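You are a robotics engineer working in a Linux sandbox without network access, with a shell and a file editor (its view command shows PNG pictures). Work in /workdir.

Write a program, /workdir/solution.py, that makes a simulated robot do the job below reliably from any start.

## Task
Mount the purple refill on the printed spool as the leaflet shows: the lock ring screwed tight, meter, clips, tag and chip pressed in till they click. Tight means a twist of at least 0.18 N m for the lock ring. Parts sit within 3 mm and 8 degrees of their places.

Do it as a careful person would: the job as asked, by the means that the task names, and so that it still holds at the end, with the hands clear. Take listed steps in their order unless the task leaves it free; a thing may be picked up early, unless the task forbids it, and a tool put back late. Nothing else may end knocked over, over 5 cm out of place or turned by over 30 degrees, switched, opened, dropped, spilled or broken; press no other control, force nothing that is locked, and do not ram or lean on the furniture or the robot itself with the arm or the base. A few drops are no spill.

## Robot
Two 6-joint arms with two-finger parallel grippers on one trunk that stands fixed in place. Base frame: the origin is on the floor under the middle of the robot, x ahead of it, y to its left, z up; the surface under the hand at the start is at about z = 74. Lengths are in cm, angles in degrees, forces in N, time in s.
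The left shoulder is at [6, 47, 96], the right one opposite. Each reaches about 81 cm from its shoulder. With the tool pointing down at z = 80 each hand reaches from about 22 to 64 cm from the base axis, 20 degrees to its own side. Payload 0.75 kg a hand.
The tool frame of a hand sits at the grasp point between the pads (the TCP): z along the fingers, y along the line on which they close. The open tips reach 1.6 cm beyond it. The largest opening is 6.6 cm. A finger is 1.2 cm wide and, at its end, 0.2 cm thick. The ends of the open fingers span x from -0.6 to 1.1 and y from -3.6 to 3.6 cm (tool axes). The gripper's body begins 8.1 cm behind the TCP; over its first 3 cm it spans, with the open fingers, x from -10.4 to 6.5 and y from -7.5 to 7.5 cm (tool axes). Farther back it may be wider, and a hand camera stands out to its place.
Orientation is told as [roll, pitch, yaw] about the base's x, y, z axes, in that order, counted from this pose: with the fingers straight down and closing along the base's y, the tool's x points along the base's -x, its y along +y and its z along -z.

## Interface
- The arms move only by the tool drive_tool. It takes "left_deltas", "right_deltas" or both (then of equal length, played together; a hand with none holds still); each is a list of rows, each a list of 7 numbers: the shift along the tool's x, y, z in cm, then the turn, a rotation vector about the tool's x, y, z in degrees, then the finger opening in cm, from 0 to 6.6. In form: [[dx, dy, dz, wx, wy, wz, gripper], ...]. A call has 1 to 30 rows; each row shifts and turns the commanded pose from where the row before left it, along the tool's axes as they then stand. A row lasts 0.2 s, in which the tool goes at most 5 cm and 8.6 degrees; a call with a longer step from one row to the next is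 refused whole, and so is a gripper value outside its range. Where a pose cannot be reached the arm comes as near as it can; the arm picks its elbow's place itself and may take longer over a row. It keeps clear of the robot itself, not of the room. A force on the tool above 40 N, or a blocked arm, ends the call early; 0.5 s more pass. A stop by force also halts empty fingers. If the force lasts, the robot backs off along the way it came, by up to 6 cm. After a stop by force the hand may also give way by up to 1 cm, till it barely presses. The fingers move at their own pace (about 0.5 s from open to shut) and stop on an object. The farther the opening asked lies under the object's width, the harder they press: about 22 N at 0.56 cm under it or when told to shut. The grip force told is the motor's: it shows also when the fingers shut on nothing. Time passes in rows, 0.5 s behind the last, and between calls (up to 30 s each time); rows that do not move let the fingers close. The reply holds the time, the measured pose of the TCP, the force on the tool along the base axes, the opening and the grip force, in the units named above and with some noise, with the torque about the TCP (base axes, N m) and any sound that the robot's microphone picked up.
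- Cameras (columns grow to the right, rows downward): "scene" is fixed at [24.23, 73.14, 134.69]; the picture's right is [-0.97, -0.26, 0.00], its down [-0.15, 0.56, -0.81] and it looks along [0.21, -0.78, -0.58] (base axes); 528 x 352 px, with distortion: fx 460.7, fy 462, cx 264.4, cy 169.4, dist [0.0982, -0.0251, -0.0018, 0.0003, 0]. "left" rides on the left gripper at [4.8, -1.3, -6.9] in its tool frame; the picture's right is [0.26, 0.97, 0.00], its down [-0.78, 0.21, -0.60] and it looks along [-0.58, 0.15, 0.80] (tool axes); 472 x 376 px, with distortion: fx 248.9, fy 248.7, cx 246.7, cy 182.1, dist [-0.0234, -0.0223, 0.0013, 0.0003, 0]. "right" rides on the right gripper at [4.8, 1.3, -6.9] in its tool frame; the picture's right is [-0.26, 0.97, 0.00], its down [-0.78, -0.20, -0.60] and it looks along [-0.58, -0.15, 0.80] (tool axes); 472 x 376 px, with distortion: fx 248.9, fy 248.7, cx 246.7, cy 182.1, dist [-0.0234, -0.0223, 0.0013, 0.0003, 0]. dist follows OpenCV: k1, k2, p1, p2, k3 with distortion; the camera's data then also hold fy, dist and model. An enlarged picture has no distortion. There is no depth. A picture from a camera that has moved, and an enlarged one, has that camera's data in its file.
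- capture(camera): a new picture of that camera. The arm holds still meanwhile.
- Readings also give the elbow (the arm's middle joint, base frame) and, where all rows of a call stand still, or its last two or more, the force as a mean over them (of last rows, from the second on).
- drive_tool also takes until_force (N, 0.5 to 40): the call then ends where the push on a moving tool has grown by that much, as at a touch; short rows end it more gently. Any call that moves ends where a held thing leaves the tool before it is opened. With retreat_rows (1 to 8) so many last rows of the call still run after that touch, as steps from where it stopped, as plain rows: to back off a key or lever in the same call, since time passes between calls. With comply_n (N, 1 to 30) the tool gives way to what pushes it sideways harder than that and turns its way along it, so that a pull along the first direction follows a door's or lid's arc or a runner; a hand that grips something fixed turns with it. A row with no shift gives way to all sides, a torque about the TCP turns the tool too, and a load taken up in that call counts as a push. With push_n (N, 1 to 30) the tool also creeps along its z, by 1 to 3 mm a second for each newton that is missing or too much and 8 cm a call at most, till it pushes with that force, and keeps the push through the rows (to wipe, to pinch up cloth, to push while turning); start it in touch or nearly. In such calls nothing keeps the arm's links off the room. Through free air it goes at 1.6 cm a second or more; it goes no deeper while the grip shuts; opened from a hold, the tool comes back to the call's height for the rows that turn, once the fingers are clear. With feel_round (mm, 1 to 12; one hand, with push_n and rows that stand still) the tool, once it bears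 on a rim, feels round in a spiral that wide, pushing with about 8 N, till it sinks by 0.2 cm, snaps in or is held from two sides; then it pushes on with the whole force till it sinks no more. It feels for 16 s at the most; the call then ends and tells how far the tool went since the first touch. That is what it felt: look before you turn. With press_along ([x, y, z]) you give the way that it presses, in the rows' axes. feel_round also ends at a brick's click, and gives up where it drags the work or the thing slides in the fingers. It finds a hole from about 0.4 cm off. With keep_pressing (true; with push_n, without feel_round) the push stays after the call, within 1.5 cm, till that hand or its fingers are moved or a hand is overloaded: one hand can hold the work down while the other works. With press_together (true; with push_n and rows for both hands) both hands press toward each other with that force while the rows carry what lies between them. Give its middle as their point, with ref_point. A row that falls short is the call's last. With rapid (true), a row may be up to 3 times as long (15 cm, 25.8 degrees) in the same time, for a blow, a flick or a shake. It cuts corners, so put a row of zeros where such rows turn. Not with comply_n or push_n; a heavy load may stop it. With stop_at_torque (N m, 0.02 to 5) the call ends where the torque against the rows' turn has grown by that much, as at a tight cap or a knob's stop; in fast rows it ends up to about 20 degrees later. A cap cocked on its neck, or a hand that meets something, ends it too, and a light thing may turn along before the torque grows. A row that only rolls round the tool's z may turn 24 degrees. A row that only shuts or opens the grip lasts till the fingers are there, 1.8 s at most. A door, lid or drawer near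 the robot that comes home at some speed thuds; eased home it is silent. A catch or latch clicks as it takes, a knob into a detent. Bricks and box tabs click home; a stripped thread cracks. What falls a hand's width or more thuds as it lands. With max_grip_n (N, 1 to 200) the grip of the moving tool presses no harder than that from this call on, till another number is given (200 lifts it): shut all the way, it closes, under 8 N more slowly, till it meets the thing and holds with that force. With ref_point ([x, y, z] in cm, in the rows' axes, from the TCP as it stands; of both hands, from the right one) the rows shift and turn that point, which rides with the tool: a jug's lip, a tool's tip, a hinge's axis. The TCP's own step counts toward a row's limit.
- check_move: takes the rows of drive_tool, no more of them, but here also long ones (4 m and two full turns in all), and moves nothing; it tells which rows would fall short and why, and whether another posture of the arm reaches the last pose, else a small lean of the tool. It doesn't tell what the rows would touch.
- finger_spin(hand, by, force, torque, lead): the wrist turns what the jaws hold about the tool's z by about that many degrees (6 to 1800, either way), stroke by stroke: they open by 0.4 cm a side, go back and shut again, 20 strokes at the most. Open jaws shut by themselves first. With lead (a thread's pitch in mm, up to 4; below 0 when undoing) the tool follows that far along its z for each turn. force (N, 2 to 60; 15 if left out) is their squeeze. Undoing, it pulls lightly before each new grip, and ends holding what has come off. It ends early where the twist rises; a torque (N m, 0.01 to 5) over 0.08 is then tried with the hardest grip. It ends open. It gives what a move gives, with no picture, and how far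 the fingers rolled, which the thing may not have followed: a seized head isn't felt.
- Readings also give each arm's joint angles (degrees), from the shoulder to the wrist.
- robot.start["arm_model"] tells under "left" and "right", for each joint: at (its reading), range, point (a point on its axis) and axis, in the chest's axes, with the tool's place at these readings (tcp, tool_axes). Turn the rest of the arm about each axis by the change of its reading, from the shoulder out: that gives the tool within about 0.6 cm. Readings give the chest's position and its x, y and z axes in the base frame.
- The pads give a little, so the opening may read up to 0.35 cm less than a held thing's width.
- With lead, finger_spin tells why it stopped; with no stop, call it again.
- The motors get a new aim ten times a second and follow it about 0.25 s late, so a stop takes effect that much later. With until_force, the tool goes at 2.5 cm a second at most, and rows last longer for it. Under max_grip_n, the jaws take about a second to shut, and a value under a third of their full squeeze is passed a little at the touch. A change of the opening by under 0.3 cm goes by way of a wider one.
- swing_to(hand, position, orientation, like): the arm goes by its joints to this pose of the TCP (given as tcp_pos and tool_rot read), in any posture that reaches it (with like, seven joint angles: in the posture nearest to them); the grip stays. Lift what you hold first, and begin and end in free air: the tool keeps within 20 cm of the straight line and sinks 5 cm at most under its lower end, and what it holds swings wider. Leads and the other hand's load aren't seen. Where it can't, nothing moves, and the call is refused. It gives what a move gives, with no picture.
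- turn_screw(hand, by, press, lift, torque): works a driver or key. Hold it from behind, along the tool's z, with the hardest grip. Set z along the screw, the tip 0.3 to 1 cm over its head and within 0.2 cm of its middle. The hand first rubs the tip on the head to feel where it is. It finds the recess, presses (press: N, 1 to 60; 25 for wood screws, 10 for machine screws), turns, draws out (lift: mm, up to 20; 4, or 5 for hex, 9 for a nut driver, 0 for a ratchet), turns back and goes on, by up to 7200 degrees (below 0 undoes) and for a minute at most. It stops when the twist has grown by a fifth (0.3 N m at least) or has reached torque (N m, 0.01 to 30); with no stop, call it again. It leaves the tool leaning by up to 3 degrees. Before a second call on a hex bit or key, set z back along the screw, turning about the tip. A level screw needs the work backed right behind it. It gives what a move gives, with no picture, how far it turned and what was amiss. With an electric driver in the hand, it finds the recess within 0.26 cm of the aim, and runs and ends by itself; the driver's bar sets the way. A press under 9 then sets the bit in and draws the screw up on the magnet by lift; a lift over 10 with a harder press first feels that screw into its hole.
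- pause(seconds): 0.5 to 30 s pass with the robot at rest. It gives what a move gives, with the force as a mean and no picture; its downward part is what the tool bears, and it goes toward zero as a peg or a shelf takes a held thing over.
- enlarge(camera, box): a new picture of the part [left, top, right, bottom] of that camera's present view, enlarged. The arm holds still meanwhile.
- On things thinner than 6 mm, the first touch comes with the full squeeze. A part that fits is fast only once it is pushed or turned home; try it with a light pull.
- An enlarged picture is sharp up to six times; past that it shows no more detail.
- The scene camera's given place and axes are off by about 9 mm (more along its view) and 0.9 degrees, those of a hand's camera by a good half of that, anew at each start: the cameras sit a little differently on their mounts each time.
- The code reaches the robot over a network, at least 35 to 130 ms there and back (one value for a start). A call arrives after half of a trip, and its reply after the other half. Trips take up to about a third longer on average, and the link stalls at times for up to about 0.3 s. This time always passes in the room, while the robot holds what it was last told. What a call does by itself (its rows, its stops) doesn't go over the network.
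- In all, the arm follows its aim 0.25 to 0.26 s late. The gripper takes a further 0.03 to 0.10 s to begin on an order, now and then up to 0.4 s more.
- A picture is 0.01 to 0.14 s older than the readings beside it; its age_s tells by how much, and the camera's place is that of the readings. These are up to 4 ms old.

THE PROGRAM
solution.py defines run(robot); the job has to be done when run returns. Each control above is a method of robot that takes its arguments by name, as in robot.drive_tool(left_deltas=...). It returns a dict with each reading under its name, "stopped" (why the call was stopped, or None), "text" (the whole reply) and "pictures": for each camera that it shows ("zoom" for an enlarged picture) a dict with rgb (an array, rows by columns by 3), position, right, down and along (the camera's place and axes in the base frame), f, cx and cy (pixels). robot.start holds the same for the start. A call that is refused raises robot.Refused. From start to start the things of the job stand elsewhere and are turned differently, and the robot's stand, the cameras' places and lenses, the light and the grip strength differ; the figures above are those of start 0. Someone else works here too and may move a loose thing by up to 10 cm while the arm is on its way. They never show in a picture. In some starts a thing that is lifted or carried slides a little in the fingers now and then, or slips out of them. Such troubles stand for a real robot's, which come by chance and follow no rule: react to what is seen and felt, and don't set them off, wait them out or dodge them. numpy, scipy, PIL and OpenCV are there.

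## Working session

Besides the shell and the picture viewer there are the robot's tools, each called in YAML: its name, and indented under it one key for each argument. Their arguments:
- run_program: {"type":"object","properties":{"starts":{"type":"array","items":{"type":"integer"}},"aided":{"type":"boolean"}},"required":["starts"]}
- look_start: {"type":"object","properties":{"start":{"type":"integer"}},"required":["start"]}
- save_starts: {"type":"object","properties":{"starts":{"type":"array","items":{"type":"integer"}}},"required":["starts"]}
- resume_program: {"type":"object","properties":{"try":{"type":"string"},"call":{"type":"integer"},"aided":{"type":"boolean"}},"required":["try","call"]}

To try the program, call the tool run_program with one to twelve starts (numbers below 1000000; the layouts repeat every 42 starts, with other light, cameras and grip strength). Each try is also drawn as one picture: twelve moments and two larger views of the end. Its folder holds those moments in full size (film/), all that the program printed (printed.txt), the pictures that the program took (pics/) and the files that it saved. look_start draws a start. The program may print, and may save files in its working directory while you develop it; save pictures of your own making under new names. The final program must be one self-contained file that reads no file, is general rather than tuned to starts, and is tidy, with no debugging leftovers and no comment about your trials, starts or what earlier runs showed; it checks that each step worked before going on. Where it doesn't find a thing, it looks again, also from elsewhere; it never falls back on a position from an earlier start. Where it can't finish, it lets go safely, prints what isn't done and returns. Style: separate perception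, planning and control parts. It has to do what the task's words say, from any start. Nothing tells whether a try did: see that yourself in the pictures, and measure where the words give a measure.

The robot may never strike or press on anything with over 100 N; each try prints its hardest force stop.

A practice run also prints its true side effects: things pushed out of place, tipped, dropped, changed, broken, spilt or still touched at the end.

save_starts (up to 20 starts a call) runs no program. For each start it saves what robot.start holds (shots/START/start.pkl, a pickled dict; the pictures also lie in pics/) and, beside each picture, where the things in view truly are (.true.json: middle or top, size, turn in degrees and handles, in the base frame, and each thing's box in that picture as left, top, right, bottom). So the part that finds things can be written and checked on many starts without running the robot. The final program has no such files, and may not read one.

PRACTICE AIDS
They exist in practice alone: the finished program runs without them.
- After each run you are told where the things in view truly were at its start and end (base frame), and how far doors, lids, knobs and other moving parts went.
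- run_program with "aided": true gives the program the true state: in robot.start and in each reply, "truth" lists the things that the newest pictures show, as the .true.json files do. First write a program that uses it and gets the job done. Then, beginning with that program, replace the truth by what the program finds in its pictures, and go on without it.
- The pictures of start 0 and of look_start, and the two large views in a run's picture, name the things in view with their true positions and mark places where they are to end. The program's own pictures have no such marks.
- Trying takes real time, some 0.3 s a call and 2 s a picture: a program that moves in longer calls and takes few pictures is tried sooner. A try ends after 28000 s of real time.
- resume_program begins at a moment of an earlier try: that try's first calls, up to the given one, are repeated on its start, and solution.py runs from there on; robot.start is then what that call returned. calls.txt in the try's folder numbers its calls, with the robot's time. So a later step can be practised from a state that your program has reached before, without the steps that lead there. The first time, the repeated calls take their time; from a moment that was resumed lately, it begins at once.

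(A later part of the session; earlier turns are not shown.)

```bash
cd /workdir; cat src/40_planning.py; cat src/50_arm.py
```

```text
# ======================================================================
# Planning: where the spool is put together, which hand takes a part how,
# from where it looks, and on what way it goes.
# ======================================================================

def hand_points(opening, camera):
    """Points on the outside of the hand, in the tool's frame: (fingers, body and camera)."""
    fingers = [[x, side * (opening / 2 + y), TIP[2] - back]
               for back in (0, 0.8, 1.6, 2.5, 3.5, 5, 7) for side in (-1, 1)
               for x, y in ((-0.3 - 0.35 * back, 0.1 * back), (0.7 + 0.23 * back, 0.15 + 0.36 * back),
                            (-0.3 - 0.1 * back, 0.15 + 0.36 * back), (0.7 + 0.23 * back, 0))]
    body = [[x, y, -8.1] for x in np.linspace(-10.4, 6.5, 7) for y in np.linspace(-7.5, 7.5, 6)]
    body += [[x, y, z] for x in (-10.4, 6.5) for y in (-7.5, 0, 7.5) for z in (-11, -16)]
    lens = apply(camera, [[x, y, z] for x in (-2, 0, 2) for y in (-2, 2) for z in (0, -2.3)])
    return np.array(fingers), np.r_[body, lens]


def moved_points(poses, points):
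    return np.einsum("nij,mj->nmi", poses[:, :3, :3], points) + poses[:, None, :3, 3]


def strain(arm, tools):
    """How awkward these tool poses are for the arm: 0 for easy, infinite for out of reach."""
    wrist = tools[:, :3, 3] - Chain.WRIST * tools[:, :3, 2] - arm.chain.shoulder
    span = np.linalg.norm(wrist, axis=1)
    azimuth = np.arctan2(wrist[:, 1], wrist[:, 0])
    slope = np.arcsin(wrist[:, 2] / span) - np.arccos(np.clip(span / FULL_SPAN, 0, 1))
    forearm = np.c_[np.cos(slope) * np.cos(azimuth), np.cos(slope) * np.sin(azimuth), np.sin(slope)]
    hinge = np.cross(forearm, tools[:, :3, 2])
    hinge /= np.linalg.norm(hinge, axis=1)[:, None]
    bend = np.degrees(np.arccos((forearm * tools[:, :3, 2]).sum(1)))
    roll = np.degrees(np.arccos(np.clip((hinge * tools[:, :3, 1]).sum(1), -1, 1)))
    level = hinge[:, 1] * np.cos(azimuth) - hinge[:, 0] * np.sin(azimuth)
    possible = (span < FULL_SPAN - 1.0) & (span > 22) & (bend > 14) & (bend < 116) & (roll < 160) & (level > 0.2)
    cost = (np.maximum(span - 52, 0) / 4) ** 2 + (roll / 150) ** 4 + (np.maximum(32 - bend, 0) / 8) ** 2
    return np.where(possible, cost, np.inf)


def drawn_in(arm, tool):
    """The tool pose, drawn level toward the shoulder if the arm is too short for it."""
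    wrist = arm.chain.to_wrist(tool)
    share = np.sqrt((FULL_SPAN - 0.9) ** 2 - wrist[2] ** 2) / np.hypot(*wrist[:2])
    return shift(*wrist[:2] * min(share - 1, 0)) @ tool


def outward(arm, point):
    """The heading from the shoulder to a point."""
    return np.degrees(np.arctan2(*(point - arm.chain.shoulder)[1::-1]))


class Layout:
    """What is known of the table: the parts, the spool made of them, the mat, and the leaflet behind it."""

    def __init__(self):
        self.table = TABLE
        self.hub = Thing(HUB)
        self.spool, self.loose = [self.hub], [Thing(seat.part) for seat in SEATS]
        self.reserved, self.shunned = {}, []
        self.spots, self.room = np.zeros((0, 2)), np.zeros(0)
        self.far_edge = [0], [NEAREST_LEAFLET]

    @property
    def things(self):
        return [thing for thing in self.spool + self.loose if thing.place is not None]

    @property
    def lying(self):
        return [thing for thing in self.loose if thing.place is not None]

    def mounted(self, *parts):
        """The last of these parts that went on the spool."""
        return [thing for thing in self.spool if thing.part in parts][-1]

    def move(self, thing, place):
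        """Note a thing's place; all that is on the spool moves with its large parts."""
        if thing in self.spool[:3] and thing.place is not None:
            change = place @ inverse(thing.place)
            for other in self.spool:
                other.place, other.sure = change @ other.place, True
        thing.place, thing.sure = place, True

    def doubt_all(self):
        for thing in self.things:
            thing.sure = False

    def set_ground(self, mat_cells, wood_cells):
        mat = whole_mat(mat_cells)
        room = cv2.distanceTransform(mat, cv2.DIST_L2, 5)[::4, ::4] * CELL
        self.spots, self.room = GRID[::4, ::4][room > 0], room[room > 0]
        self.far_edge = free_depth(mat, wood_cells)

    def clearance(self, points, without=()):
        """The distance from each point to the nearest part, the leaflet or the robot's trunk."""
        x, y, z = np.moveaxis(points, -1, 0)
        distance = np.minimum(x - TRUNK_FRONT, np.interp(y, *self.far_edge) + LEAFLET_SLOPE * (z - self.table) - x)
        for thing in self.things:
            if thing not in without:
                local = apply(inverse(thing.place), points)
                radius = np.hypot(local[..., 0], local[..., 1])
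                for _, outer, foot, top in thing.part.body:
                    beyond = np.maximum(local[..., 2] - top, foot - local[..., 2])
                    distance = np.minimum(distance, np.maximum(radius - outer, beyond))
        return distance

    def crowding(self, arm, tools, opening, held=None):
        """How near the hand comes to things at these poses: 0 for well clear, infinite for touching."""
        fingers, body = (moved_points(tools, points) for points in hand_points(opening, arm.mount))
        room = np.minimum(self.clearance(body).min(1), body[..., 2].min(1) - self.table) - 0.5
        room = np.minimum(room, 4 * self.clearance(fingers, [held]).min(1))
        cost = np.where(room > 0.2, (np.maximum(2 - room, 0)) ** 2, np.inf)
        for owner, tool, penalty in self.shunned:
            if owner is arm:
                cost[np.abs((tools - tool) * [5, 5, 5, 1]).max((1, 2)) < 1] += penalty
        return cost

    def free_spots(self, thing):
        """Spots on the mat where this thing can be set down, and how much room there is to spare."""
        room = self.room + 1
        for other in self.things:
            if other is not thing:
                room = np.minimum(room, np.hypot(*(self.spots - other.place[:2, 3]).T) - other.part.radius)
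        for other, spot in self.reserved.items():
            if other is not thing:
                room = np.minimum(room, np.hypot(*(self.spots - spot).T) - other.part.radius - 1.5)
        spare = room - thing.part.radius
        return self.spots[spare > 1.2], spare[spare > 1.2]

    def in_the_way(self, thing, spot):
        return [other for other in self.lying if other is not thing
                and np.hypot(*(other.place[:2, 3] - spot)) < thing.part.radius + other.part.radius + 1.5]

    def without_small_things(self):
        cleared = copy(self)
        cleared.loose = [thing for thing in self.loose if thing.part.radius > RING.radius]
        return cleared


def choose_site(layout, arms):
    """Where the spool is best put together: in easy reach, with little to clear away or to pass
    from hand to hand, and not where a hand has to lean to reach a far part."""
    sites = np.r_[[layout.hub.place[:2, 3]], layout.spots[layout.room > PLATE_RADIUS + 0.3]]
    reaches = np.array([np.hypot(*(sites - arm.chain.shoulder[:2]).T) for arm in arms])
    cost = (np.maximum(reaches.min(0) - 46, 0) / 5) ** 2 + 100 * (reaches.min(0) > 55)
    cost += (np.maximum(37 - sites[:, 0], 0) / 2) ** 2 + 2 * (np.arange(len(sites)) > 0)
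    cost += np.maximum(sites[:, 0] + 10 - np.interp(sites[:, 1], *layout.far_edge), 0) ** 2
    for thing in layout.lying:
        radius = thing.part.radius
        apart = np.hypot(*(sites - thing.place[:2, 3]).T) - PLATE_RADIUS - radius
        cost += np.where(apart < 1.5, 1.5 + 0.2 * radius ** 2, 0.3 * np.maximum(3.5 - apart, 0))
        to_shoulders = np.array([(arm.chain.shoulder - thing.middle)[:2] for arm in arms])
        distances = np.hypot(*to_shoulders.T)
        cost += ~((reaches < 60) & (distances < 63)[:, None]).any(0) * (0.5 + 0.2 * radius)
        if distances.min() > 58 and thing.part is not COIL:
            leaning_hand = thing.middle[:2] + 10 * to_shoulders[distances.argmin()] / distances.min()
            cost += np.clip(15 - np.hypot(*(sites - leaning_hand).T), 0, 5) * (apart >= 1.5)
    return sites[cost.argmin()]


def opening_for(grip, askew=0):
    return min(grip.width + 1.3 + abs(askew) / 20, WIDE_OPEN)


def grasp_pose(part, grip, heading, tilt):
    """The tool's pose in the part's frame; a tilted finger keeps its lower corner at the grip's height."""
    forward = min(part.height - grip.height, 1.2) / 2 * np.tan(np.radians(tilt))
    tips = shift(forward, grip.offset, grip.height + 0.5 * abs(np.sin(np.radians(tilt))))
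    return turn("z", heading) @ tips @ tool_down(0, tilt) @ shift(*-TIP)


@dataclass
class Transfer:
    """One hand's way of taking a thing and bringing it to a place."""
    arm: "Arm"
    grip: Grip
    grasp: np.ndarray
    goal: np.ndarray
    final: bool = True
    askew: float = 0.0       # by how much the shutting fingers turn the thing into that grasp

    def tool_for(self, place):
        return place @ turn("z", self.askew) @ self.grasp


class Planner:
    """Weighs all grasps of one thing, for both hands."""

    TILTS = (0, 10, -10, 18, -18, 26, -26, 33, -33, 39, 44, 48, 54)
    ASKEW = (0, 14, -14, 28, -28)
    RELAY_COST = 5.0

    def __init__(self, layout, arms, thing):
        self.layout, self.arms, self.thing = layout, arms, thing
        choices = [(grip, heading, tilt) for grip in thing.part.grips for heading in grip.headings
                   for tilt in self.TILTS if abs(tilt) <= grip.steepest]
        self.grips = [grip for grip, _, _ in choices]
        self.tilts = np.array([tilt for _, _, tilt in choices])
        self.slant = (self.tilts / 18) ** 2 + 0.3 * (self.tilts < 0)
        self.grasps = np.array([grasp_pose(thing.part, *choice) for choice in choices])
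        self.picking = {arm: self.cost(arm, thing.place) + self.slant for arm in arms}

    def reaching(self, arm, place, rise=4):
        tools = place @ self.grasps
        return np.maximum(strain(arm, tools), 0.5 * strain(arm, shift(z=rise) @ tools))

    def cost(self, arm, place, rise=4, askew=0):
        place = place @ turn("z", askew)
        cost = self.reaching(arm, place, rise)
        for grip in self.thing.part.grips:
            chosen = np.isfinite(cost) & [other is grip for other in self.grips]
            if chosen.any():
                cost[chosen] += self.layout.crowding(arm, place @ self.grasps[chosen], opening_for(grip, askew), self.thing)
        return cost

    def fetching(self, arm):
        """The cost of each grasp, and how askew it is, if a small block need not be taken squarely."""
        angles = np.array(self.ASKEW if self.thing.part in (CLIP, TAG, CHIP) else [0])
        costs = np.array([self.cost(arm, self.thing.place, askew=angle) + abs(angle) ** 0.5 for angle in angles])
        return costs.min(0) + self.slant, angles[costs.argmin(0)]

    def plan(self, goals, rise, steepest):
        """The next transfer toward one of the goals: straight there, or to a spot where it is taken anew."""
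        best, least, onward = None, np.inf, {}
        for arm in self.arms:
            costs = np.array([self.cost(arm, goal, rise) for goal in goals])
            onward[arm] = np.where(np.abs(self.tilts) <= steepest, costs.min(0) + self.slant, np.inf)
            total = self.picking[arm] + onward[arm]
            k = total.argmin()
            if total[k] < least:
                best, least = Transfer(arm, self.grips[k], self.grasps[k], goals[costs[:, k].argmin()]), total[k]
        if least > self.RELAY_COST:
            relay, cost = self.relay(onward)
            if cost + self.RELAY_COST < least:
                return relay
        return best

    def relay(self, onward):
        """The best transfer to a free spot from which the hands go on at these costs, and the cost of it all."""
        spots, spare = self.layout.free_spots(self.thing)
        symmetry = self.thing.part.symmetry
        places = [(upright(*spot, self.layout.table, yaw), np.maximum(3 - room, 0))
                  for spot, room in zip(spots, spare) if not (spot % (2 if len(spots) < 600 else 3)).any()
                  for yaw in range(0, symmetry or 1, 90 if symmetry > 180 else 30)]
        fetching = {arm: self.fetching(arm) for arm in self.arms}

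        def both_legs(place, narrow, weigh):
            costs = {arm: weigh(arm, place) for arm in self.arms}
            arm = min(self.arms, key=lambda arm: (fetching[arm][0] + costs[arm]).min())
            first, askew = fetching[arm][0] + costs[arm], fetching[arm][1]
            second = min((onward[other] + costs[other] + self.slant).min() for other in self.arms)
            k = first.argmin()
            cost = first[k] + second + narrow + gap(place, self.thing.place) / 30
            return Transfer(arm, self.grips[k], self.grasps[k], place, False, askew[k]), cost

        places.sort(key=lambda entry: both_legs(*entry, self.reaching)[1])
        options = [both_legs(*entry, self.cost) for entry in places[:60]]
        return min([(None, np.inf)] + options, key=lambda option: option[1])


def view_of(layout, arm, tool, thing):
    """The share of a thing's edges that the hand's camera would see from this tool pose."""
    picture = Picture(arm.lens, arm)
    picture.joints = arm.joints_for(tool)
    return coverage(picture.behind([other for other in layout.things if other is not thing]), thing.part, thing.place)


def choose_view(layout, arm, thing, heading):
    """A tool pose from which the camera sees a thing well, looking along about this heading; None if there is none."""
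    options = [(side, tilt, extra) for side in (*(heading + np.arange(0, 360, 45)), outward(arm, thing.middle))
               for tilt in (0, 10, 20, 30, 40, -12, -24) for extra in (0, 4, 9)]
    tools = np.array([arm.viewpoint(thing.middle, 15 + thing.part.radius + extra, tool_down(side, tilt))
                      for side, tilt, extra in options])
    cost = strain(arm, tools) + layout.crowding(arm, shift(z=-1.5) @ tools, arm.grip)
    cost += [abs(wrap(side - heading)) / 90 + (tilt / 20) ** 2 + extra / 9 for side, tilt, extra in options]
    for k in np.argsort(cost)[:20]:
        cost[k] -= 100 + 6 * view_of(layout, arm, tools[k], thing) if np.isfinite(cost[k]) else 0
    return tools[cost.argmin()] if np.isfinite(cost.min()) else None


def choose_peek(layout, arm, hover, held, base):
    """A tool pose beside the hovering one from which the camera sees the base past the held thing."""
    hold, place = inverse(arm.tool) @ held.place, held.place
    tools = np.array([shift(*step[:2]) @ hover for step in np.r_[arc(5, 0, count=8), arc(9, 0, count=12)]])
    cost = strain(arm, tools) / 20 + layout.crowding(arm, tools, arm.opening, held)
    for k in np.flatnonzero(np.isfinite(cost)):
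        held.place = tools[k] @ hold
        cost[k] += gap(tools[k], arm.tool) / 200 - view_of(layout, arm, tools[k], base)
    held.place = place
    return tools[cost.argmin()] if np.isfinite(cost.min()) else hover


def way(layout, arm, goal, held=None):
    """Tool poses that lead to the goal with hand and load clear of things. A load is kept as low as can be."""
    start, count = arm.tool, 24
    points = np.concatenate(hand_points(max(arm.opening, arm.grip), arm.mount))
    lowest = min(start[2, 3], goal[2, 3])
    if held:
        radius = held.part.radius
        foot = np.concatenate([arc(share * radius, 0, count=16)[:, :3] for share in (0.1, 0.6, 1)])
        points = np.r_[points, apply(inverse(start) @ held.place, foot)]
    elif gap(start, goal) > 8:
        lowest = max(lowest, layout.table + HUB_HEIGHT + 4)
    line, levels = arm.between(start, goal, count), lowest + np.arange(16)
    paths = np.array([[drawn_in(arm, shift(z=level - tool[2, 3]) @ tool) for tool in line] for level in levels])
    swept = moved_points(paths.reshape(-1, 4, 4), points)
    room = np.minimum(layout.clearance(swept, [held]).min(1), swept[..., 2].min(1) - layout.table)
    needed = np.minimum(room, 1.4).reshape(len(levels), -1).round(1).argmax(0)
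    level = needed.max()
    if not held:
        return [drawn_in(arm, shift(z=max(levels[level] - end[2, 3], 0)) @ end) for end in (start, goal)] + [goal]
    splits = [(needed[:k + 1].max(), k, needed[k:].max()) for k in range(count + 1)]
    first, k, second = min(splits, key=lambda split: split[0] * split[1] + split[2] * (count - split[1]))
    if abs(first - second) < 3:
        return [paths[level, 0], paths[level, -1], goal]
    return [paths[first, 0], paths[first, k], paths[second, k], paths[second, -1], goal]


def choose_rest(layout, arm, held, otherwise):
    """The nearest free place where the hand can set down what it holds."""
    spots, _ = layout.free_spots(held)
    places = np.array([upright(*spot, layout.table, yaw_of(held.place)) for spot in spots]).reshape(-1, 4, 4)
    tools = places @ inverse(held.place) @ arm.tool
    cost = strain(arm, tools) + layout.crowding(arm, tools, WIDE_OPEN, held)
    cost += np.hypot(*(spots - held.place[:2, 3]).T) / 5
    return places[cost.argmin()] if np.isfinite(cost).any() else otherwise


# ======================================================================
# Control: one arm with its hand and camera.
# ======================================================================

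def to_rows(path):
    """The steps along a path of tool poses, as the robot takes them."""
    return np.array([to_twist(inverse(a) @ b) for a, b in zip(path, path[1:])]) * np.r_[1, 1, 1, [180 / np.pi] * 3]


class Arm:
    """Drives the true tool pose, which is the read one with the calibration's corrections."""

    DEAD_BAND = np.radians([0.08, 0.67, 0.38, 0.16, 0.21, 0.08])
    NOTICEABLE = np.radians([0.04, 0.12, 0.2, 0.2, 0.15, 0.1])
    WOBBLE = np.outer(np.repeat([-1.7, 1.5, -1.35, 1.2, -1.05, 0.9, -0.7], 2), np.radians([0.08, 0.62, -0.38, 0.17, -0.25, 0.08]))

    def __init__(self, robot, hand):
        self.robot, self.hand = robot, hand
        self.chain = Chain(robot.start, hand)
        self.lens = robot.start["pictures"][hand]
        self.told_mount = inverse(self.chain.rest_tool) @ camera_pose(self.lens)
        self.correct(np.zeros(15))
        self.joints, self.aim, self.lag = self.chain.rest.copy(), self.chain.rest.copy(), np.zeros(6)
        self.grip, self.clicks = WIDE_OPEN, 0
        self.read(robot.start)

    def correct(self, corrections):
        """Take on joint offsets (6), a shift of the fingers (3) and a twist of the camera's mount (6)."""
        self.corrections = np.array(corrections)
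        self.offsets, self.finger_shift = corrections[:6], shift(*corrections[6:9])
        self.mount = self.told_mount @ from_twist(corrections[9:])

    def true_tool(self, joints):
        return self.chain.forward(joints + self.offsets) @ self.finger_shift

    def joints_for(self, tool):
        return self.chain.posture(tool @ inverse(self.finger_shift)) - self.offsets

    @property
    def tool(self):
        return self.true_tool(self.joints)

    def read(self, reply):
        roll, pitch, yaw = reply[f"{self.hand}_tool_rot"]
        told = upright(*reply[f"{self.hand}_tcp_pos"], yaw) @ turn("y", pitch) @ turn("x", roll) @ turn("y", 180)
        self.joints = self.chain.solve(told, np.radians(reply[f"{self.hand}_joint angles"])[Chain.JOINTS])
        self.opening = reply[f"{self.hand}_opening"]
        self.twist = reply[f"{self.hand}_torque"][2]
        self.squeeze = reply[f"{self.hand}_gripper_force"]

    def call(self, control, **arguments):
        """Use one of the robot's controls, and listen for a click."""
        reply = getattr(self.robot, control)(**arguments)
        self.clicks += "snap" in str(reply.get("heard"))
        return reply

    def deltas(self, rows):
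        return {f"{self.hand}_deltas": [[*map(float, row), float(self.grip)] for row in rows]}

    def drive(self, rows):
        """Play rows of six numbers with the present grip; returns why they were stopped, if they were."""
        for first in range(0, len(rows), 30):
            reply = self.call("drive_tool", **self.deltas(rows[first:first + 30]))
            self.read(reply)
            if reply["stopped"]:
                return reply["stopped"]
        return None

    def can_reach(self, tool):
        """Whether the robot finds that it can take this tool pose without meeting itself."""
        rows = self.rows(self.aim, self.joints_for(tool), 4.0)
        rows = to_rows(self.chain.path(self.aim, self.joints_for(tool), min(len(rows), 30)))
        return "fall short" not in self.call("check_move", **self.deltas(rows))["text"]

    def rows(self, first, last, pace):
        """Rows that lead the commanded pose from one joint aim to another."""
        steps = to_rows(self.chain.path(first, last, 8)).reshape(8, 2, 3)
        shifts, turns = np.linalg.norm(steps, axis=2).max(0) * 8
        return to_rows(self.chain.path(first, last, int(max(shifts / pace, turns / min(7.5, 2.5 * pace + 1))) + 1))

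    def between(self, start, end, count):
        return self.chain.path(self.joints_for(start), self.joints_for(end), count, start, end)

    def move(self, goal, pace=4.0):
        """One move toward the goal. It first takes up the slack that friction leaves in the joints."""
        change = self.joints_for(goal) - self.joints
        slack = np.clip(np.abs(change) / self.NOTICEABLE, 0, 1) * (np.sign(change) * self.DEAD_BAND - self.lag)
        return self.steer([(self.aim + slack, 4.0), (self.aim + slack + change, pace)])

    def settle(self, goal):
        """Move to a goal close by, with a dying wobble of the aim that shakes the joints free of their friction."""
        aim = self.aim - self.lag + self.joints_for(goal) - self.joints
        stopped = self.steer([(aim, 0.6), *((aim + swing, 4.0) for swing in self.WOBBLE), (aim, 4.0)])
        self.lag = self.lag * bool(stopped)
        return stopped

    def steer(self, legs):
        """Lead the command along these legs (joint aim, pace), keeping track of what friction holds back."""
        aims, paces = zip(*legs)
        before, rows = self.joints, list(map(self.rows, [self.aim, *aims], aims, paces))
        stopped = self.drive(np.concatenate(rows))
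        moved = self.joints - before
        lag = np.clip(self.lag + aims[-1] - self.aim - moved, -self.DEAD_BAND, self.DEAD_BAND)
        self.lag = np.where(np.abs(moved) > np.radians(0.15), np.sign(moved) * self.DEAD_BAND, lag)
        self.aim = self.joints + self.lag if stopped else aims[-1]
        return stopped

    def lean(self, force, rest, pace=0.3):
        """Press straight down with this force, by aiming past the resting aim as far as the joints give."""
        give = self.chain.give(self.joints, [0, 0, -force])
        return self.steer([(rest + give, pace)])

    def set_grip(self, opening):
        self.grip = opening
        self.drive([np.zeros(6)])

    def photograph(self, point=None, radius=None):
        """An enlarged picture of the ball of this radius around a point, or else of the whole view."""
        height, width = self.lens["rgb"].shape[:2]
        half = middle = np.array([width, height]) / 2
        if point is not None:
            x, y, depth = apply(inverse(self.tool @ self.mount), point)
            slant = 1 + (x * x + y * y) / depth ** 2
            half = half * np.clip(self.lens["f"] * radius * slant / depth / half[1], 1 / 6, 1)
            middle = np.array([x, y]) / depth * self.lens["f"] + [self.lens["cx"], self.lens["cy"]]
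            middle = np.clip(middle, half, np.array([width, height]) - half)
        box = [float(value) for value in np.r_[middle - half, middle + half]]
        return Picture(self.call("enlarge", camera=self.hand, box=box)["pictures"]["zoom"], self)

    def sight(self, rise=17):
        """The camera's frame on the hand, turned so that its z axis passes above the fingers."""
        return self.mount @ turn("x", rise)

    def viewpoint(self, point, distance, axes):
        """The tool pose with these axes that has the point in sight at this distance."""
        return pose(axes[:3, :3], point - axes[:3, :3] @ apply(self.sight(), [0, 0, distance]))

    def aimed(self, tool, point):
        """The tool pose turned on the spot, as little as needed, to have the point in sight."""
        for _ in range(6):
            sight = tool @ self.sight()
            way = point - sight[:3, 3]
            tool = displaced(tool, np.r_[0, 0, 0, np.cross(sight[:3, 2], way / np.linalg.norm(way))])
        return tool
```

```bash
cd /workdir; cat src/20_edges.py; cat dev/dev.py; cat dev/all.py; cat dev/build.sh; cat dev/n.sh
```

```text
# ======================================================================
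# Perception: pictures, and fitting a part's edges to them.
# An edge is an array of rows (point, tangent) in the part's frame; its
# colour channel is brighter on the left of the tangent.
# ======================================================================

def pale(rgb):
    return rgb.min(-1)


def green(rgb):
    return rgb[..., 1] - (rgb[..., 0] + rgb[..., 2]) / 2


def warm(rgb):
    return rgb[..., 0] - rgb[..., 2]


def violet(rgb):
    return rgb[..., 2] - rgb[..., 1]


def grey(rgb):
    return pale(rgb) - np.maximum(violet(rgb), 0)


def dark(rgb):
    return -rgb[..., 1]


def black(rgb):
    return dark(rgb) - green(rgb)


def any_colour(rgb):
    """All three channels at once: an edge in them may step either way."""
    return rgb


class Picture:
    """An undistorted picture from a hand's camera, which the arm's calibration places."""

    def __init__(self, data, arm):
        self.rgb = data["rgb"].astype(np.float32)
        self.focal, self.centre = data["f"], np.array([data["cx"], data["cy"]])
        self.size = np.array(self.rgb.shape[1::-1])
        self.arm, self.joints, self.opening = arm, arm.joints, arm.opening
        self.fingers, self.in_the_way, self.channels = (-1, 1), [], {}

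    @property
    def camera(self):
        return self.arm.true_tool(self.joints) @ self.arm.mount

    def channel(self, colour):
        if colour not in self.channels:
            self.channels[colour] = cv2.GaussianBlur(colour(self.rgb), (0, 0), 0.8)
        return self.channels[colour]

    def pixels(self, points):
        """Where points given in the camera's frame show."""
        return points[..., :2] / np.maximum(points[..., 2:], 0.1) * self.focal + self.centre

    def project(self, points):
        return self.pixels(apply(inverse(self.camera), points))

    def ground(self, pixels, height):
        """Where the rays through these pixels meet a level plane."""
        camera, flat = self.camera, (np.asarray(pixels, float) - self.centre) / self.focal
        rays = np.concatenate([flat, np.ones_like(flat[..., :1])], -1) @ camera[:3, :3].T
        return camera[:3, 3] + rays * (height - camera[2, 3]) / np.minimum(rays[..., 2:], -1e-3)

    def holds(self, pixels, margin=3):
        return ((pixels >= margin) & (pixels < self.size - margin)).all(-1)

    def hides(self, points):
        """Which points, given in the camera's frame, lie behind the fingers or a thing in the way."""
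        hidden = np.zeros(len(points), bool)
        for side in self.fingers:
            frame = shift(y=-side * self.opening / 2) @ self.arm.mount
            hidden |= behind_faces(frame[:3, 3], apply(frame, points), FINGER_FACES * [1, side, 1, 1])
        for frame, body in self.in_the_way:
            hidden |= behind_body(frame[:3, 3], apply(frame, points), body, 0.06)
        return hidden

    def behind(self, things):
        """This picture, with these things taken to hide what lies behind them."""
        self.in_the_way = [(inverse(thing.place) @ self.camera, thing.part.body) for thing in things]
        return self


def camera_pose(data):
    return pose(orthonormal(np.transpose([data["right"], data["down"], data["along"]])), data["position"])


def behind_faces(eye, points, faces):
    """Which lines of sight pass through the convex body whose faces are rows (normal, offset)."""
    at_eye, at_points = faces[:, :3] @ eye - faces[:, 3], points @ faces[:, :3].T - faces[:, 3]
    share = at_eye / (at_eye - at_points + 1e-9)
    enters = np.where(at_points < at_eye, share, 0).max(1)
    leaves = np.where(at_points > at_eye, share, 1).min(1)
    return np.maximum(enters, 0) < np.minimum(leaves, 1)


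def behind_body(eye, points, body, margin):
    """Which lines of sight pass through a body made of tubes (inner radius, outer radius, foot, top)."""
    hidden, sight = np.zeros(len(points), bool), eye - points
    nearest = -(points[:, :2] * sight[:, :2]).sum(1) / ((sight[:, :2] ** 2).sum(1) + 1e-9)
    for inner, outer, foot, top in body:
        enters, leaves = np.sort(np.clip(([[foot - margin], [top + margin]] - points[:, 2]) / sight[:, 2], 0, 1), 0)
        radii = [np.hypot(*(points + share[:, None] * sight)[:, :2].T)
                 for share in (enters, leaves, np.clip(nearest, enters, leaves))]
        hidden |= (leaves > enters) & (radii[2] < outer + margin) & (np.maximum(*radii[:2]) > inner - margin)
    return hidden


def line(start, end, count=8):
    start, end = np.array(start, float), np.array(end, float)
    share = np.linspace(0.12, 0.88, count)[:, None]
    return np.c_[start + share * (end - start), np.tile((end - start) / np.linalg.norm(end - start), (count, 1))]


def arc(radius, z, start=0, end=360, count=60):
    angle = np.radians(start + (np.arange(count) + 0.5) * (end - start) / count)
    cos, sin, level = np.cos(angle), np.sin(angle), np.zeros(count)
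    return np.c_[radius * cos, radius * sin, level + z, -sin, cos, level]


def rectangle(half_x, half_y, z, count=8):
    corners = [(half_x * i, half_y * j, z) for i, j in ((-1, -1), (1, -1), (1, 1), (-1, 1))]
    return np.concatenate([line(corners[k - 1], corners[k], count) for k in range(4)])


def flipped(edge):
    return edge * [1, 1, 1, -1, -1, -1]


def placed(frame, edge):
    return np.c_[apply(frame, edge[:, :3]), edge[:, 3:] @ frame[:3, :3].T]


def facing(edge, eye):
    """Where the wall under a level edge faces the eye."""
    return (eye[0] - edge[:, 0]) * edge[:, 4] - (eye[1] - edge[:, 1]) * edge[:, 3] > 0


def edges_in_view(picture, shape, seen):
    """For a shape at the pose `seen` in the camera's frame: channel, points, pixels and normals of its edges."""
    eye = inverse(seen)[:3, 3]
    for colour, edge in shape.edges(eye):
        points = apply(seen, edge[:, :3])
        pixels = picture.pixels(points)
        along = picture.pixels(points + 0.01 * edge[:, 3:] @ seen[:3, :3].T) - pixels
        normals = np.c_[along[:, 1], -along[:, 0]] / (np.linalg.norm(along, axis=1)[:, None] + 1e-12)
        keep = picture.holds(pixels) & ~picture.hides(points) & ~behind_body(eye, edge[:, :3], shape.body[1:], -0.08)
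        if keep.any():
            yield colour, edge[keep, :3], pixels[keep], normals[keep]


def find_edges(image, pixels, normals, reach):
    """How far along each normal the image steps up most, and by how much."""
    offsets = np.arange(-reach - 1.5, reach + 1.51, 0.5)
    profile = 0
    for side in (-2, 0, 2):
        grid = pixels[:, None] + offsets[:, None] * normals[:, None] + side * normals[:, None, ::-1] * [1, -1]
        profile = profile + cv2.remap(image, grid.astype(np.float32), None, cv2.INTER_LINEAR,
                                      borderMode=cv2.BORDER_REPLICATE) / 3
    slope, offsets = profile[:, 2:] - profile[:, :-2], offsets[2:-2]
    if image.ndim == 3:
        slope = np.linalg.norm(slope, axis=2)
    before, here, after = slope[:, :-2], slope[:, 1:-1], slope[:, 2:]
    peaks = here * ((here >= before) & (here >= after))
    best = np.arange(len(peaks)), np.argmax(peaks * np.exp(-0.5 * (offsets / reach) ** 2), 1)
    fine = 0.25 * np.clip((before - after) / (before - 2 * here + after - 1e-9), -1, 1)
    return (offsets + fine)[best], peaks[best]


@dataclass
class Fit:
    place: np.ndarray
    support: float           # the share of the edges in view that the picture bears out
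    coverage: float          # the share of the edges that are in view


def coverage(picture, shape, place):
    seen = inverse(picture.camera) @ place
    total = sum(len(edge) for _, edge in shape.edges(inverse(seen)[:3, 3]))
    return sum(len(points) for _, points, _, _ in edges_in_view(picture, shape, seen)) / total


def refine(picture, shape, guess, spread, reaches=(0.3, 0.15, 0.08, 0.05, 0.05)):
    """Fit a shape's pose to its edges, looking as far as `reaches` for each.

    `spread` is the doubt about the guess: cm along and degrees about the shape's axes.
    """
    stiffness = 1 / np.r_[spread[:3], np.radians(spread[3:])] ** 2
    camera, estimate, support = inverse(picture.camera), guess, 0.0
    for reach in reaches:
        rows, misses, scales, total = [], [], [], 0
        seen = camera @ estimate
        for colour, points, pixels, normals in edges_in_view(picture, shape, seen):
            inside = apply(seen, points)
            span = max(2.0, reach * picture.focal / inside[:, 2].mean())
            miss, strength = find_edges(picture.channel(colour), pixels, normals, span)
            pull = np.c_[normals, -(normals * inside[:, :2]).sum(1) / inside[:, 2]] @ seen[:3, :3]
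            pull *= picture.focal / inside[:, 2:]
            found = strength > EDGE_STRENGTH
            rows.append(np.c_[pull, np.cross(points, pull)][found])
            misses.append(miss[found])
            scales.append(np.full(found.sum(), max(0.5, span / 5)))
            total += len(points)
        if total < 8:
            return Fit(guess, 0.0, 0.0)
        rows, misses, scales = map(np.concatenate, (rows, misses, scales))
        drift, step = to_twist(inverse(guess) @ estimate), np.zeros(6)
        for _ in range(6):
            weights = 0.1 / (scales ** 2 + (misses - rows @ step) ** 2)
            step = np.linalg.solve(rows.T * weights @ rows + np.diag(stiffness),
                                   rows.T * weights @ misses - stiffness * drift)
        estimate = estimate @ from_twist(step)
        support = (np.abs(misses - rows @ step) < 2.5 * scales).sum() / total
    return Fit(estimate, support, coverage(picture, shape, estimate))


def search(picture, shape, guess, reach, turns=(np.eye(4),), scales=(1,)):
    """Of these turns and distances, the pose within `reach` across the view whose edges lie best on the picture's."""
    camera = picture.camera
    start = inverse(camera) @ guess
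    cell = max(2.0, reach * picture.focal / start[2, 3] / 22)
    half = int(reach * picture.focal / start[2, 3] / cell) + 1
    windows, best, most = {}, guess, 0.0
    for turned in turns:
        for scale in scales:
            seen = pose(start[:3, :3], start[:3, 3] * scale) @ turned
            score = np.zeros((2 * half + 1, 2 * half + 1))
            for colour, _, pixels, normals in edges_in_view(picture, shape, seen):
                if colour not in windows:
                    windows[colour] = slope_windows(picture.channel(colour), cell, half)
                column, row = np.round((pixels + 0.5) / cell - 0.5).astype(int).T
                directions = (normals @ [1, -1j]) ** (2 if colour is any_colour else 1)
                score += np.tensordot(directions.astype(np.complex64), windows[colour][row, column], 1).real
            if score.max() > most:
                row, column = np.unravel_index(score.argmax(), score.shape)
                seen[:2, 3] += np.array([column - half, row - half]) * cell * seen[2, 3] / picture.focal
                best, most = camera @ seen, score.max()
    return best


def slope_windows(image, cell, half):
    """For each cell of the shrunk image, the slopes around it as complex numbers; squared if they may go either way."""
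    small = cv2.resize(cv2.GaussianBlur(image, (0, 0), 0.7 * cell), None, fx=1 / cell, fy=1 / cell,
                       interpolation=cv2.INTER_AREA)
    slopes, weak = np.gradient(small, axis=1) + 1j * np.gradient(small, axis=0), 1.5 * EDGE_STRENGTH
    if image.ndim == 3:
        slopes = (slopes ** 2).sum(2) / ((np.abs(slopes) ** 2).sum(2) + weak ** 2)
    else:
        slopes /= np.hypot(np.abs(slopes), weak)
    slopes = np.pad(slopes.astype(np.complex64), (half, half + 1))
    return np.lib.stride_tricks.sliding_window_view(slopes, (2 * half + 1, 2 * half + 1))


# ---------------------------------------------------------------- dev helpers
import pickle, time, sys, traceback, os, functools
np.set_printoptions(precision=2, suppress=True, linewidth=190)
NAMES = {'hub':'spool hub', 'coil':'refill coil', 'flange':'spool flange', 'pod':'desiccant pod', 'lock ring':'lock ring',
         'meter':'humidity meter', 'clip':'filament clip', 'tag':'material tag', 'chip':'colour chip'}
PARTS = {NAMES[p.name]: p for p in (HUB, COIL, FLANGE, RING, POD, METER, CLIP, TAG, CHIP)}
REC = []; ROBOT = None; NOTES = None; JOB = None; BASE = 0
def note(*a):
    if NOTES: print(f'#{ROBOT.n()}', *a, file=NOTES)
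class Log:
    def __init__(s, robot):
        s.r = robot; s.start = robot.start; s.Refused = robot.Refused; s.log = [('start', {}, robot.start)]; s.last = robot.start; s.seen = robot.start.get('truth', []); s.t = 0
    def __getattr__(s, name):
        def call(**k):
            r = getattr(s.r, name)(**k); c = dict(r); s.t = r.get('time_s', s.t)
            if 'time_s' in r: s.last = r
            if r.get('pictures'):
                c['pictures'] = {a: dict(p, rgb=cv2.imencode('.jpg', p['rgb'], [cv2.IMWRITE_JPEG_QUALITY, 30])[1]) for a, p in r['pictures'].items()}
                s.seen = r.get('truth', [])
                if JOB: c['corrections'] = [a.corrections for a in JOB.arms]
            s.log.append((name, k, c))
            extra = [l for l in r.get('text', '').split('\n') if l and (not l.startswith(('time_s', 'left_', 'right_', 'chest', 'taken', 'truth')) and 'times; it has' not in l and 'joints allow' not in l or 'out of reach' in l)]
            if name == 'drive_tool' and JOB:
                for h in JOB.hands.values():
                    if h.held and r[h.arm.hand + '_gripper_force'] < 12: note('   slack', r[h.arm.hand + '_gripper_force'], r[h.arm.hand + '_opening'])
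            if extra and not (name == 'check_move' and 'short' not in r['text']): note('   !!', name, str(extra)[:330])
            return r
        return call
    def save(s): pickle.dump(s.log, open('log.pkl', 'wb'))
    def n(s): return len(s.log) - 1 + BASE
def fmt(T):
    U = T if T[2, 2] > 0 else T @ turn('y', 180)
    return '(%.2f %.2f %.2f y%.1f l%.1f)' % (*T[:3, 3], yaw_of(U), lean_of(U))
def err(a, b):
    d = difference(a, b); return np.r_[d[:3], np.degrees(d[3:])]
def overlay(p, model, X, sc=1.2):
    im = cv2.resize(p.rgb.astype(np.uint8)[..., ::-1].copy(), None, fx=sc, fy=sc, interpolation=cv2.INTER_CUBIC)
    if model:
      for j, (c, _, px, _) in enumerate(edges_in_view(p, model, inverse(p.camera) @ X)):
        for u in px: cv2.circle(im, tuple(int(v) for v in ((u + .5) * sc - .5) * 16), 14, [(0, 0, 255), (0, 255, 255), (255, 255, 0), (255, 0, 255)][j % 4], -1, cv2.LINE_AA, 4)
    return im
def truth_layout(T):
    L = Layout(); todo = L.spool + L.loose
    for t in T:
        if t['name'] in PARTS:
            th = [x for x in todo if x.part is PARTS[t['name']] and x.place is None][0]; th.place = upright(*t['centre'][:2], 74, t['yaw'] + 15 * (t['name'] == 'lock ring'))
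    px, py = ([t['centre'][:2] for t in T if t['name'] == 'blue pulley'] + [(45, 45)])[0]
    L.set_ground((GRID[..., 0] > px - 18) & (GRID[..., 0] < px + 21) & (GRID[..., 1] > py - 60) & (GRID[..., 1] < py - 2), GRID[..., 0] < px + 24); return L
def dump(obj, name):
    class P(pickle.Pickler):
        def persistent_id(s, o):
            if isinstance(o, Part): return ('part', o.name)
            if isinstance(o, Grip): return ('grip', [(p.name, p.grips.index(o)) for p in PARTS.values() if o in p.grips][0])
            if isinstance(o, Seat): return ('seat', SEATS.index(o))
            if isinstance(o, Log): return ('robot',)
            if type(o).__name__ in ('Arm', 'Hand', 'Layout', 'Thing', 'Chain', 'Calibration', 'Job', 'Scout'):
                k = id(o)
                if k not in s.ids: s.ids[k] = o; s.todo.append(o)
                return ('obj', type(o).__name__, k)
    with open(name, 'wb') as f:
        p = P(f); p.ids = {}; p.todo = []; p.dump(obj)
        while p.todo:
            o = p.todo.pop(); p.dump((id(o), o.__dict__))
def undump(name, robot):
    objs = {}
    class U(pickle.Unpickler):
        def persistent_load(s, k):
            if k[0] == 'part': return PARTS[NAMES[k[1]]]
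            if k[0] == 'grip': return PARTS[NAMES[k[1][0]]].grips[k[1][1]]
            if k[0] == 'seat': return SEATS[k[1]]
            if k[0] == 'robot': return robot
            if k[2] not in objs: objs[k[2]] = object.__new__(globals()[k[1]])
            return objs[k[2]]
    with open(name, 'rb') as f:
        u = U(f); obj = u.load()
        try:
            while 1:
                k, d = u.load(); objs[k].__dict__.update(d)
        except EOFError: pass
    return obj
def vs_truth(part, X):
    T = [t for t in ROBOT.seen if t['name'] == NAMES.get(part.name)]
    if not T: return ''
    c = apply(X, [0, 0, part.height / 2]); t = min(T, key=lambda t: np.hypot(*(c[:2] - t['centre'][:2])))
    dy = wrap(yaw_of(X) - t['yaw'] - 15 * (part is RING), part.symmetry) if part.symmetry else 0
    return 'T[%.2f %.2f %.2f y%.0f tilt%s]' % (*(c[:2] - t['centre'][:2]), X[2, 3] - t['foot_top_z'][0], dy, t['tilt'])
def install():
    g = globals(); rf = refine
    def refine_(picture, shape, guess, spread, *a):
        f = rf(picture, shape, guess, spread, *a); fr = sys._getframe(1)
        if fr.f_code.co_name == 'find_held': return f
        while fr.f_code.co_name in ('find_upright', 'find_free', 'recognise', 'w', 'refine_either_way', '<genexpr>', 'beats_look_alike'): fr = fr.f_back
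        who = fr.f_code.co_name
        REC.append((ROBOT.n(), who, shape.name, guess, spread, a, picture.in_the_way, picture.fingers, picture.camera, f.place, f.support, f.coverage))
        note(' ', who, shape.name, 's%.2f c%.2f' % (f.support, f.coverage), fmt(f.place), err(f.place, guess) if who in ('check_hold', 'follow', 'check_seat') else '', vs_truth(shape, f.place))
        cv2.imwrite(f'o/{ROBOT.n():04d}_{who}_{shape.name.split()[-1]}.jpg', overlay(picture, shape, f.place), [cv2.IMWRITE_JPEG_QUALITY, 85]); return f
    g['refine'] = refine_
    fh = find_held
    def find_held_(picture, part, tool, hold):
        f = fh(picture, part, tool, hold)
        REC.append((ROBOT.n(), 'check_hold', part.name, tool, hold, (), [], picture.fingers, picture.camera, f.place, f.support, f.coverage))
        note('  check_hold', part.name, 's%.2f c%.2f' % (f.support, f.coverage), fmt(f.place), err(f.place, tool @ hold), vs_truth(part, f.place), 'open %.2f' % picture.opening)
        cv2.imwrite(f'o/{ROBOT.n():04d}_check_hold_{part.name.split()[-1]}.jpg', overlay(picture, part, f.place), [cv2.IMWRITE_JPEG_QUALITY, 85]); return f
    g['find_held'] = find_held_
    def hook(cls, name, before=None, after=None):
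        fn = getattr(cls, name)
        @functools.wraps(fn)
        def w(s, *a, **k):
            if before: note(name, before(s, *a, **k))
            r = fn(s, *a, **k)
            if after: note(' ', name, after(s, r, *a, **k))
            return r
        setattr(cls, name, w)
    F = lambda h: np.array(ROBOT.last[h.arm.hand + '_ft_force'])
    hook(Hand, 'take', lambda s, th, tr: f'{th.part.name} {s.arm.hand} final={tr.final} w={tr.grip.width} askew={tr.askew} from {fmt(th.place @ tr.grasp)} to {fmt(tr.goal @ tr.grasp)} t={ROBOT.t:.0f}')
    hook(Hand, 'descend', None, lambda s, r, goal, pt, *a: apply(s.arm.tool, pt) - apply(goal, pt))
    hook(Hand, 'grab', None, lambda s, r, th, tr: 'opening %.2f/%.2f' % (s.arm.opening, tr.grip.width))
    hook(Hand, 'lower', None, lambda s, r, base, p, h: f'{h:.2f} -> {s.off_seat(base, p)[1]:.2f} {err(s.held.place, base.place @ p)[[0, 1, 3, 4, 5]]} F{F(s)}')
    hook(Hand, 'slide_on', None, lambda s, r, *a: r); hook(Hand, 'press_in', None, lambda s, r, *a: r)
    hook(Hand, 'put_down', lambda s, p=None: fmt(p) if p is not None else 'rest')
    hook(Hand, 'turn_ring', None, lambda s, r, ring: r)
    hook(Arm, 'lean', None, lambda s, r, f, *a: f"{f} J6 {np.degrees(s.joints[5]):.0f} Tz {s.twist:.2f} z {s.tool[2, 3]:.2f} F{np.array(ROBOT.last[s.hand + '_ft_force'])}")
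    hook(Scout, 'calibrate', None, lambda s, r: ' '.join(str(np.degrees(h.arm.corrections[:6])) for h in s.hands))
    hook(Scout, 'survey', lambda s, *a, **k: '')
    hook(Calibration, 'is_sound', None, lambda s, r, arm: [round(float(np.abs(s.error_of(x)).max()), 1) for x in s.sightings if x[0] is arm])
    sc = Job.succeeds
    def succeeds(s, name, step, arguments):
        dump(s, f'st_{ROBOT.n()}.pkl'); note('STEP', name, 't=%.0f' % ROBOT.t); return sc(s, name, step, arguments)
    Job.succeeds = succeeds
    def print_(*a):
        note('PRINT', *a)
        if not str(a[0]).startswith('Done'): sys.stdout.write(f'#{ROBOT.n()} ' + ' '.join(map(str, a))[:200] + '\n')
    g['print'] = lambda *a, **k: __import__('builtins').print(*a, **k) if k else print_(*a)
def dev_run(robot, body):
    global ROBOT, NOTES
    ROBOT = robot = Log(robot); NOTES = open('notes.txt', 'w', buffering=1); os.makedirs('o', exist_ok=True); install()
    try: body(robot)
    except Exception:
        traceback.print_exc(file=NOTES); sys.stdout.write(traceback.format_exc()[-400:])
    finally:
        robot.save(); pickle.dump(REC, open('rec.pkl', 'wb')); sys.stdout.write('t=%.0f calls=%d\n' % (robot.t, robot.n()))
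def whole(robot):
    global JOB
    JOB = Job(robot); JOB.run()
def resumed(path, skip):
    """continue the job from a state file, skipping so many steps"""
    def body(robot):
        global JOB, BASE
        BASE = int(path.split('_')[-1][:-4]); JOB = undump('/workdir/runs/' + path, robot)
        st = Job.steps; Job.steps = lambda s: list(st(s))[skip:]; JOB.run()
    return body
def run(robot): dev_run(robot, whole)
#!/bin/bash
# build.sh [extra files]: src/*.py plus extras -> solution.py
cd /workdir; cat src/*.py "$@" > solution.py; python -m py_compile solution.py && rm -rf __pycache__
#!/bin/bash
# n.sh run from to [grep -v pattern]
awk -v a=$2 -v b=$3 '{n=substr($1,2)+0} n>=a && n<=b' /workdir/runs/$1/notes.txt | grep -vE "${4:-^$}" | sed 's/  */ /g; s/\[ /[/g' | cut -c1-${W:-150}
```

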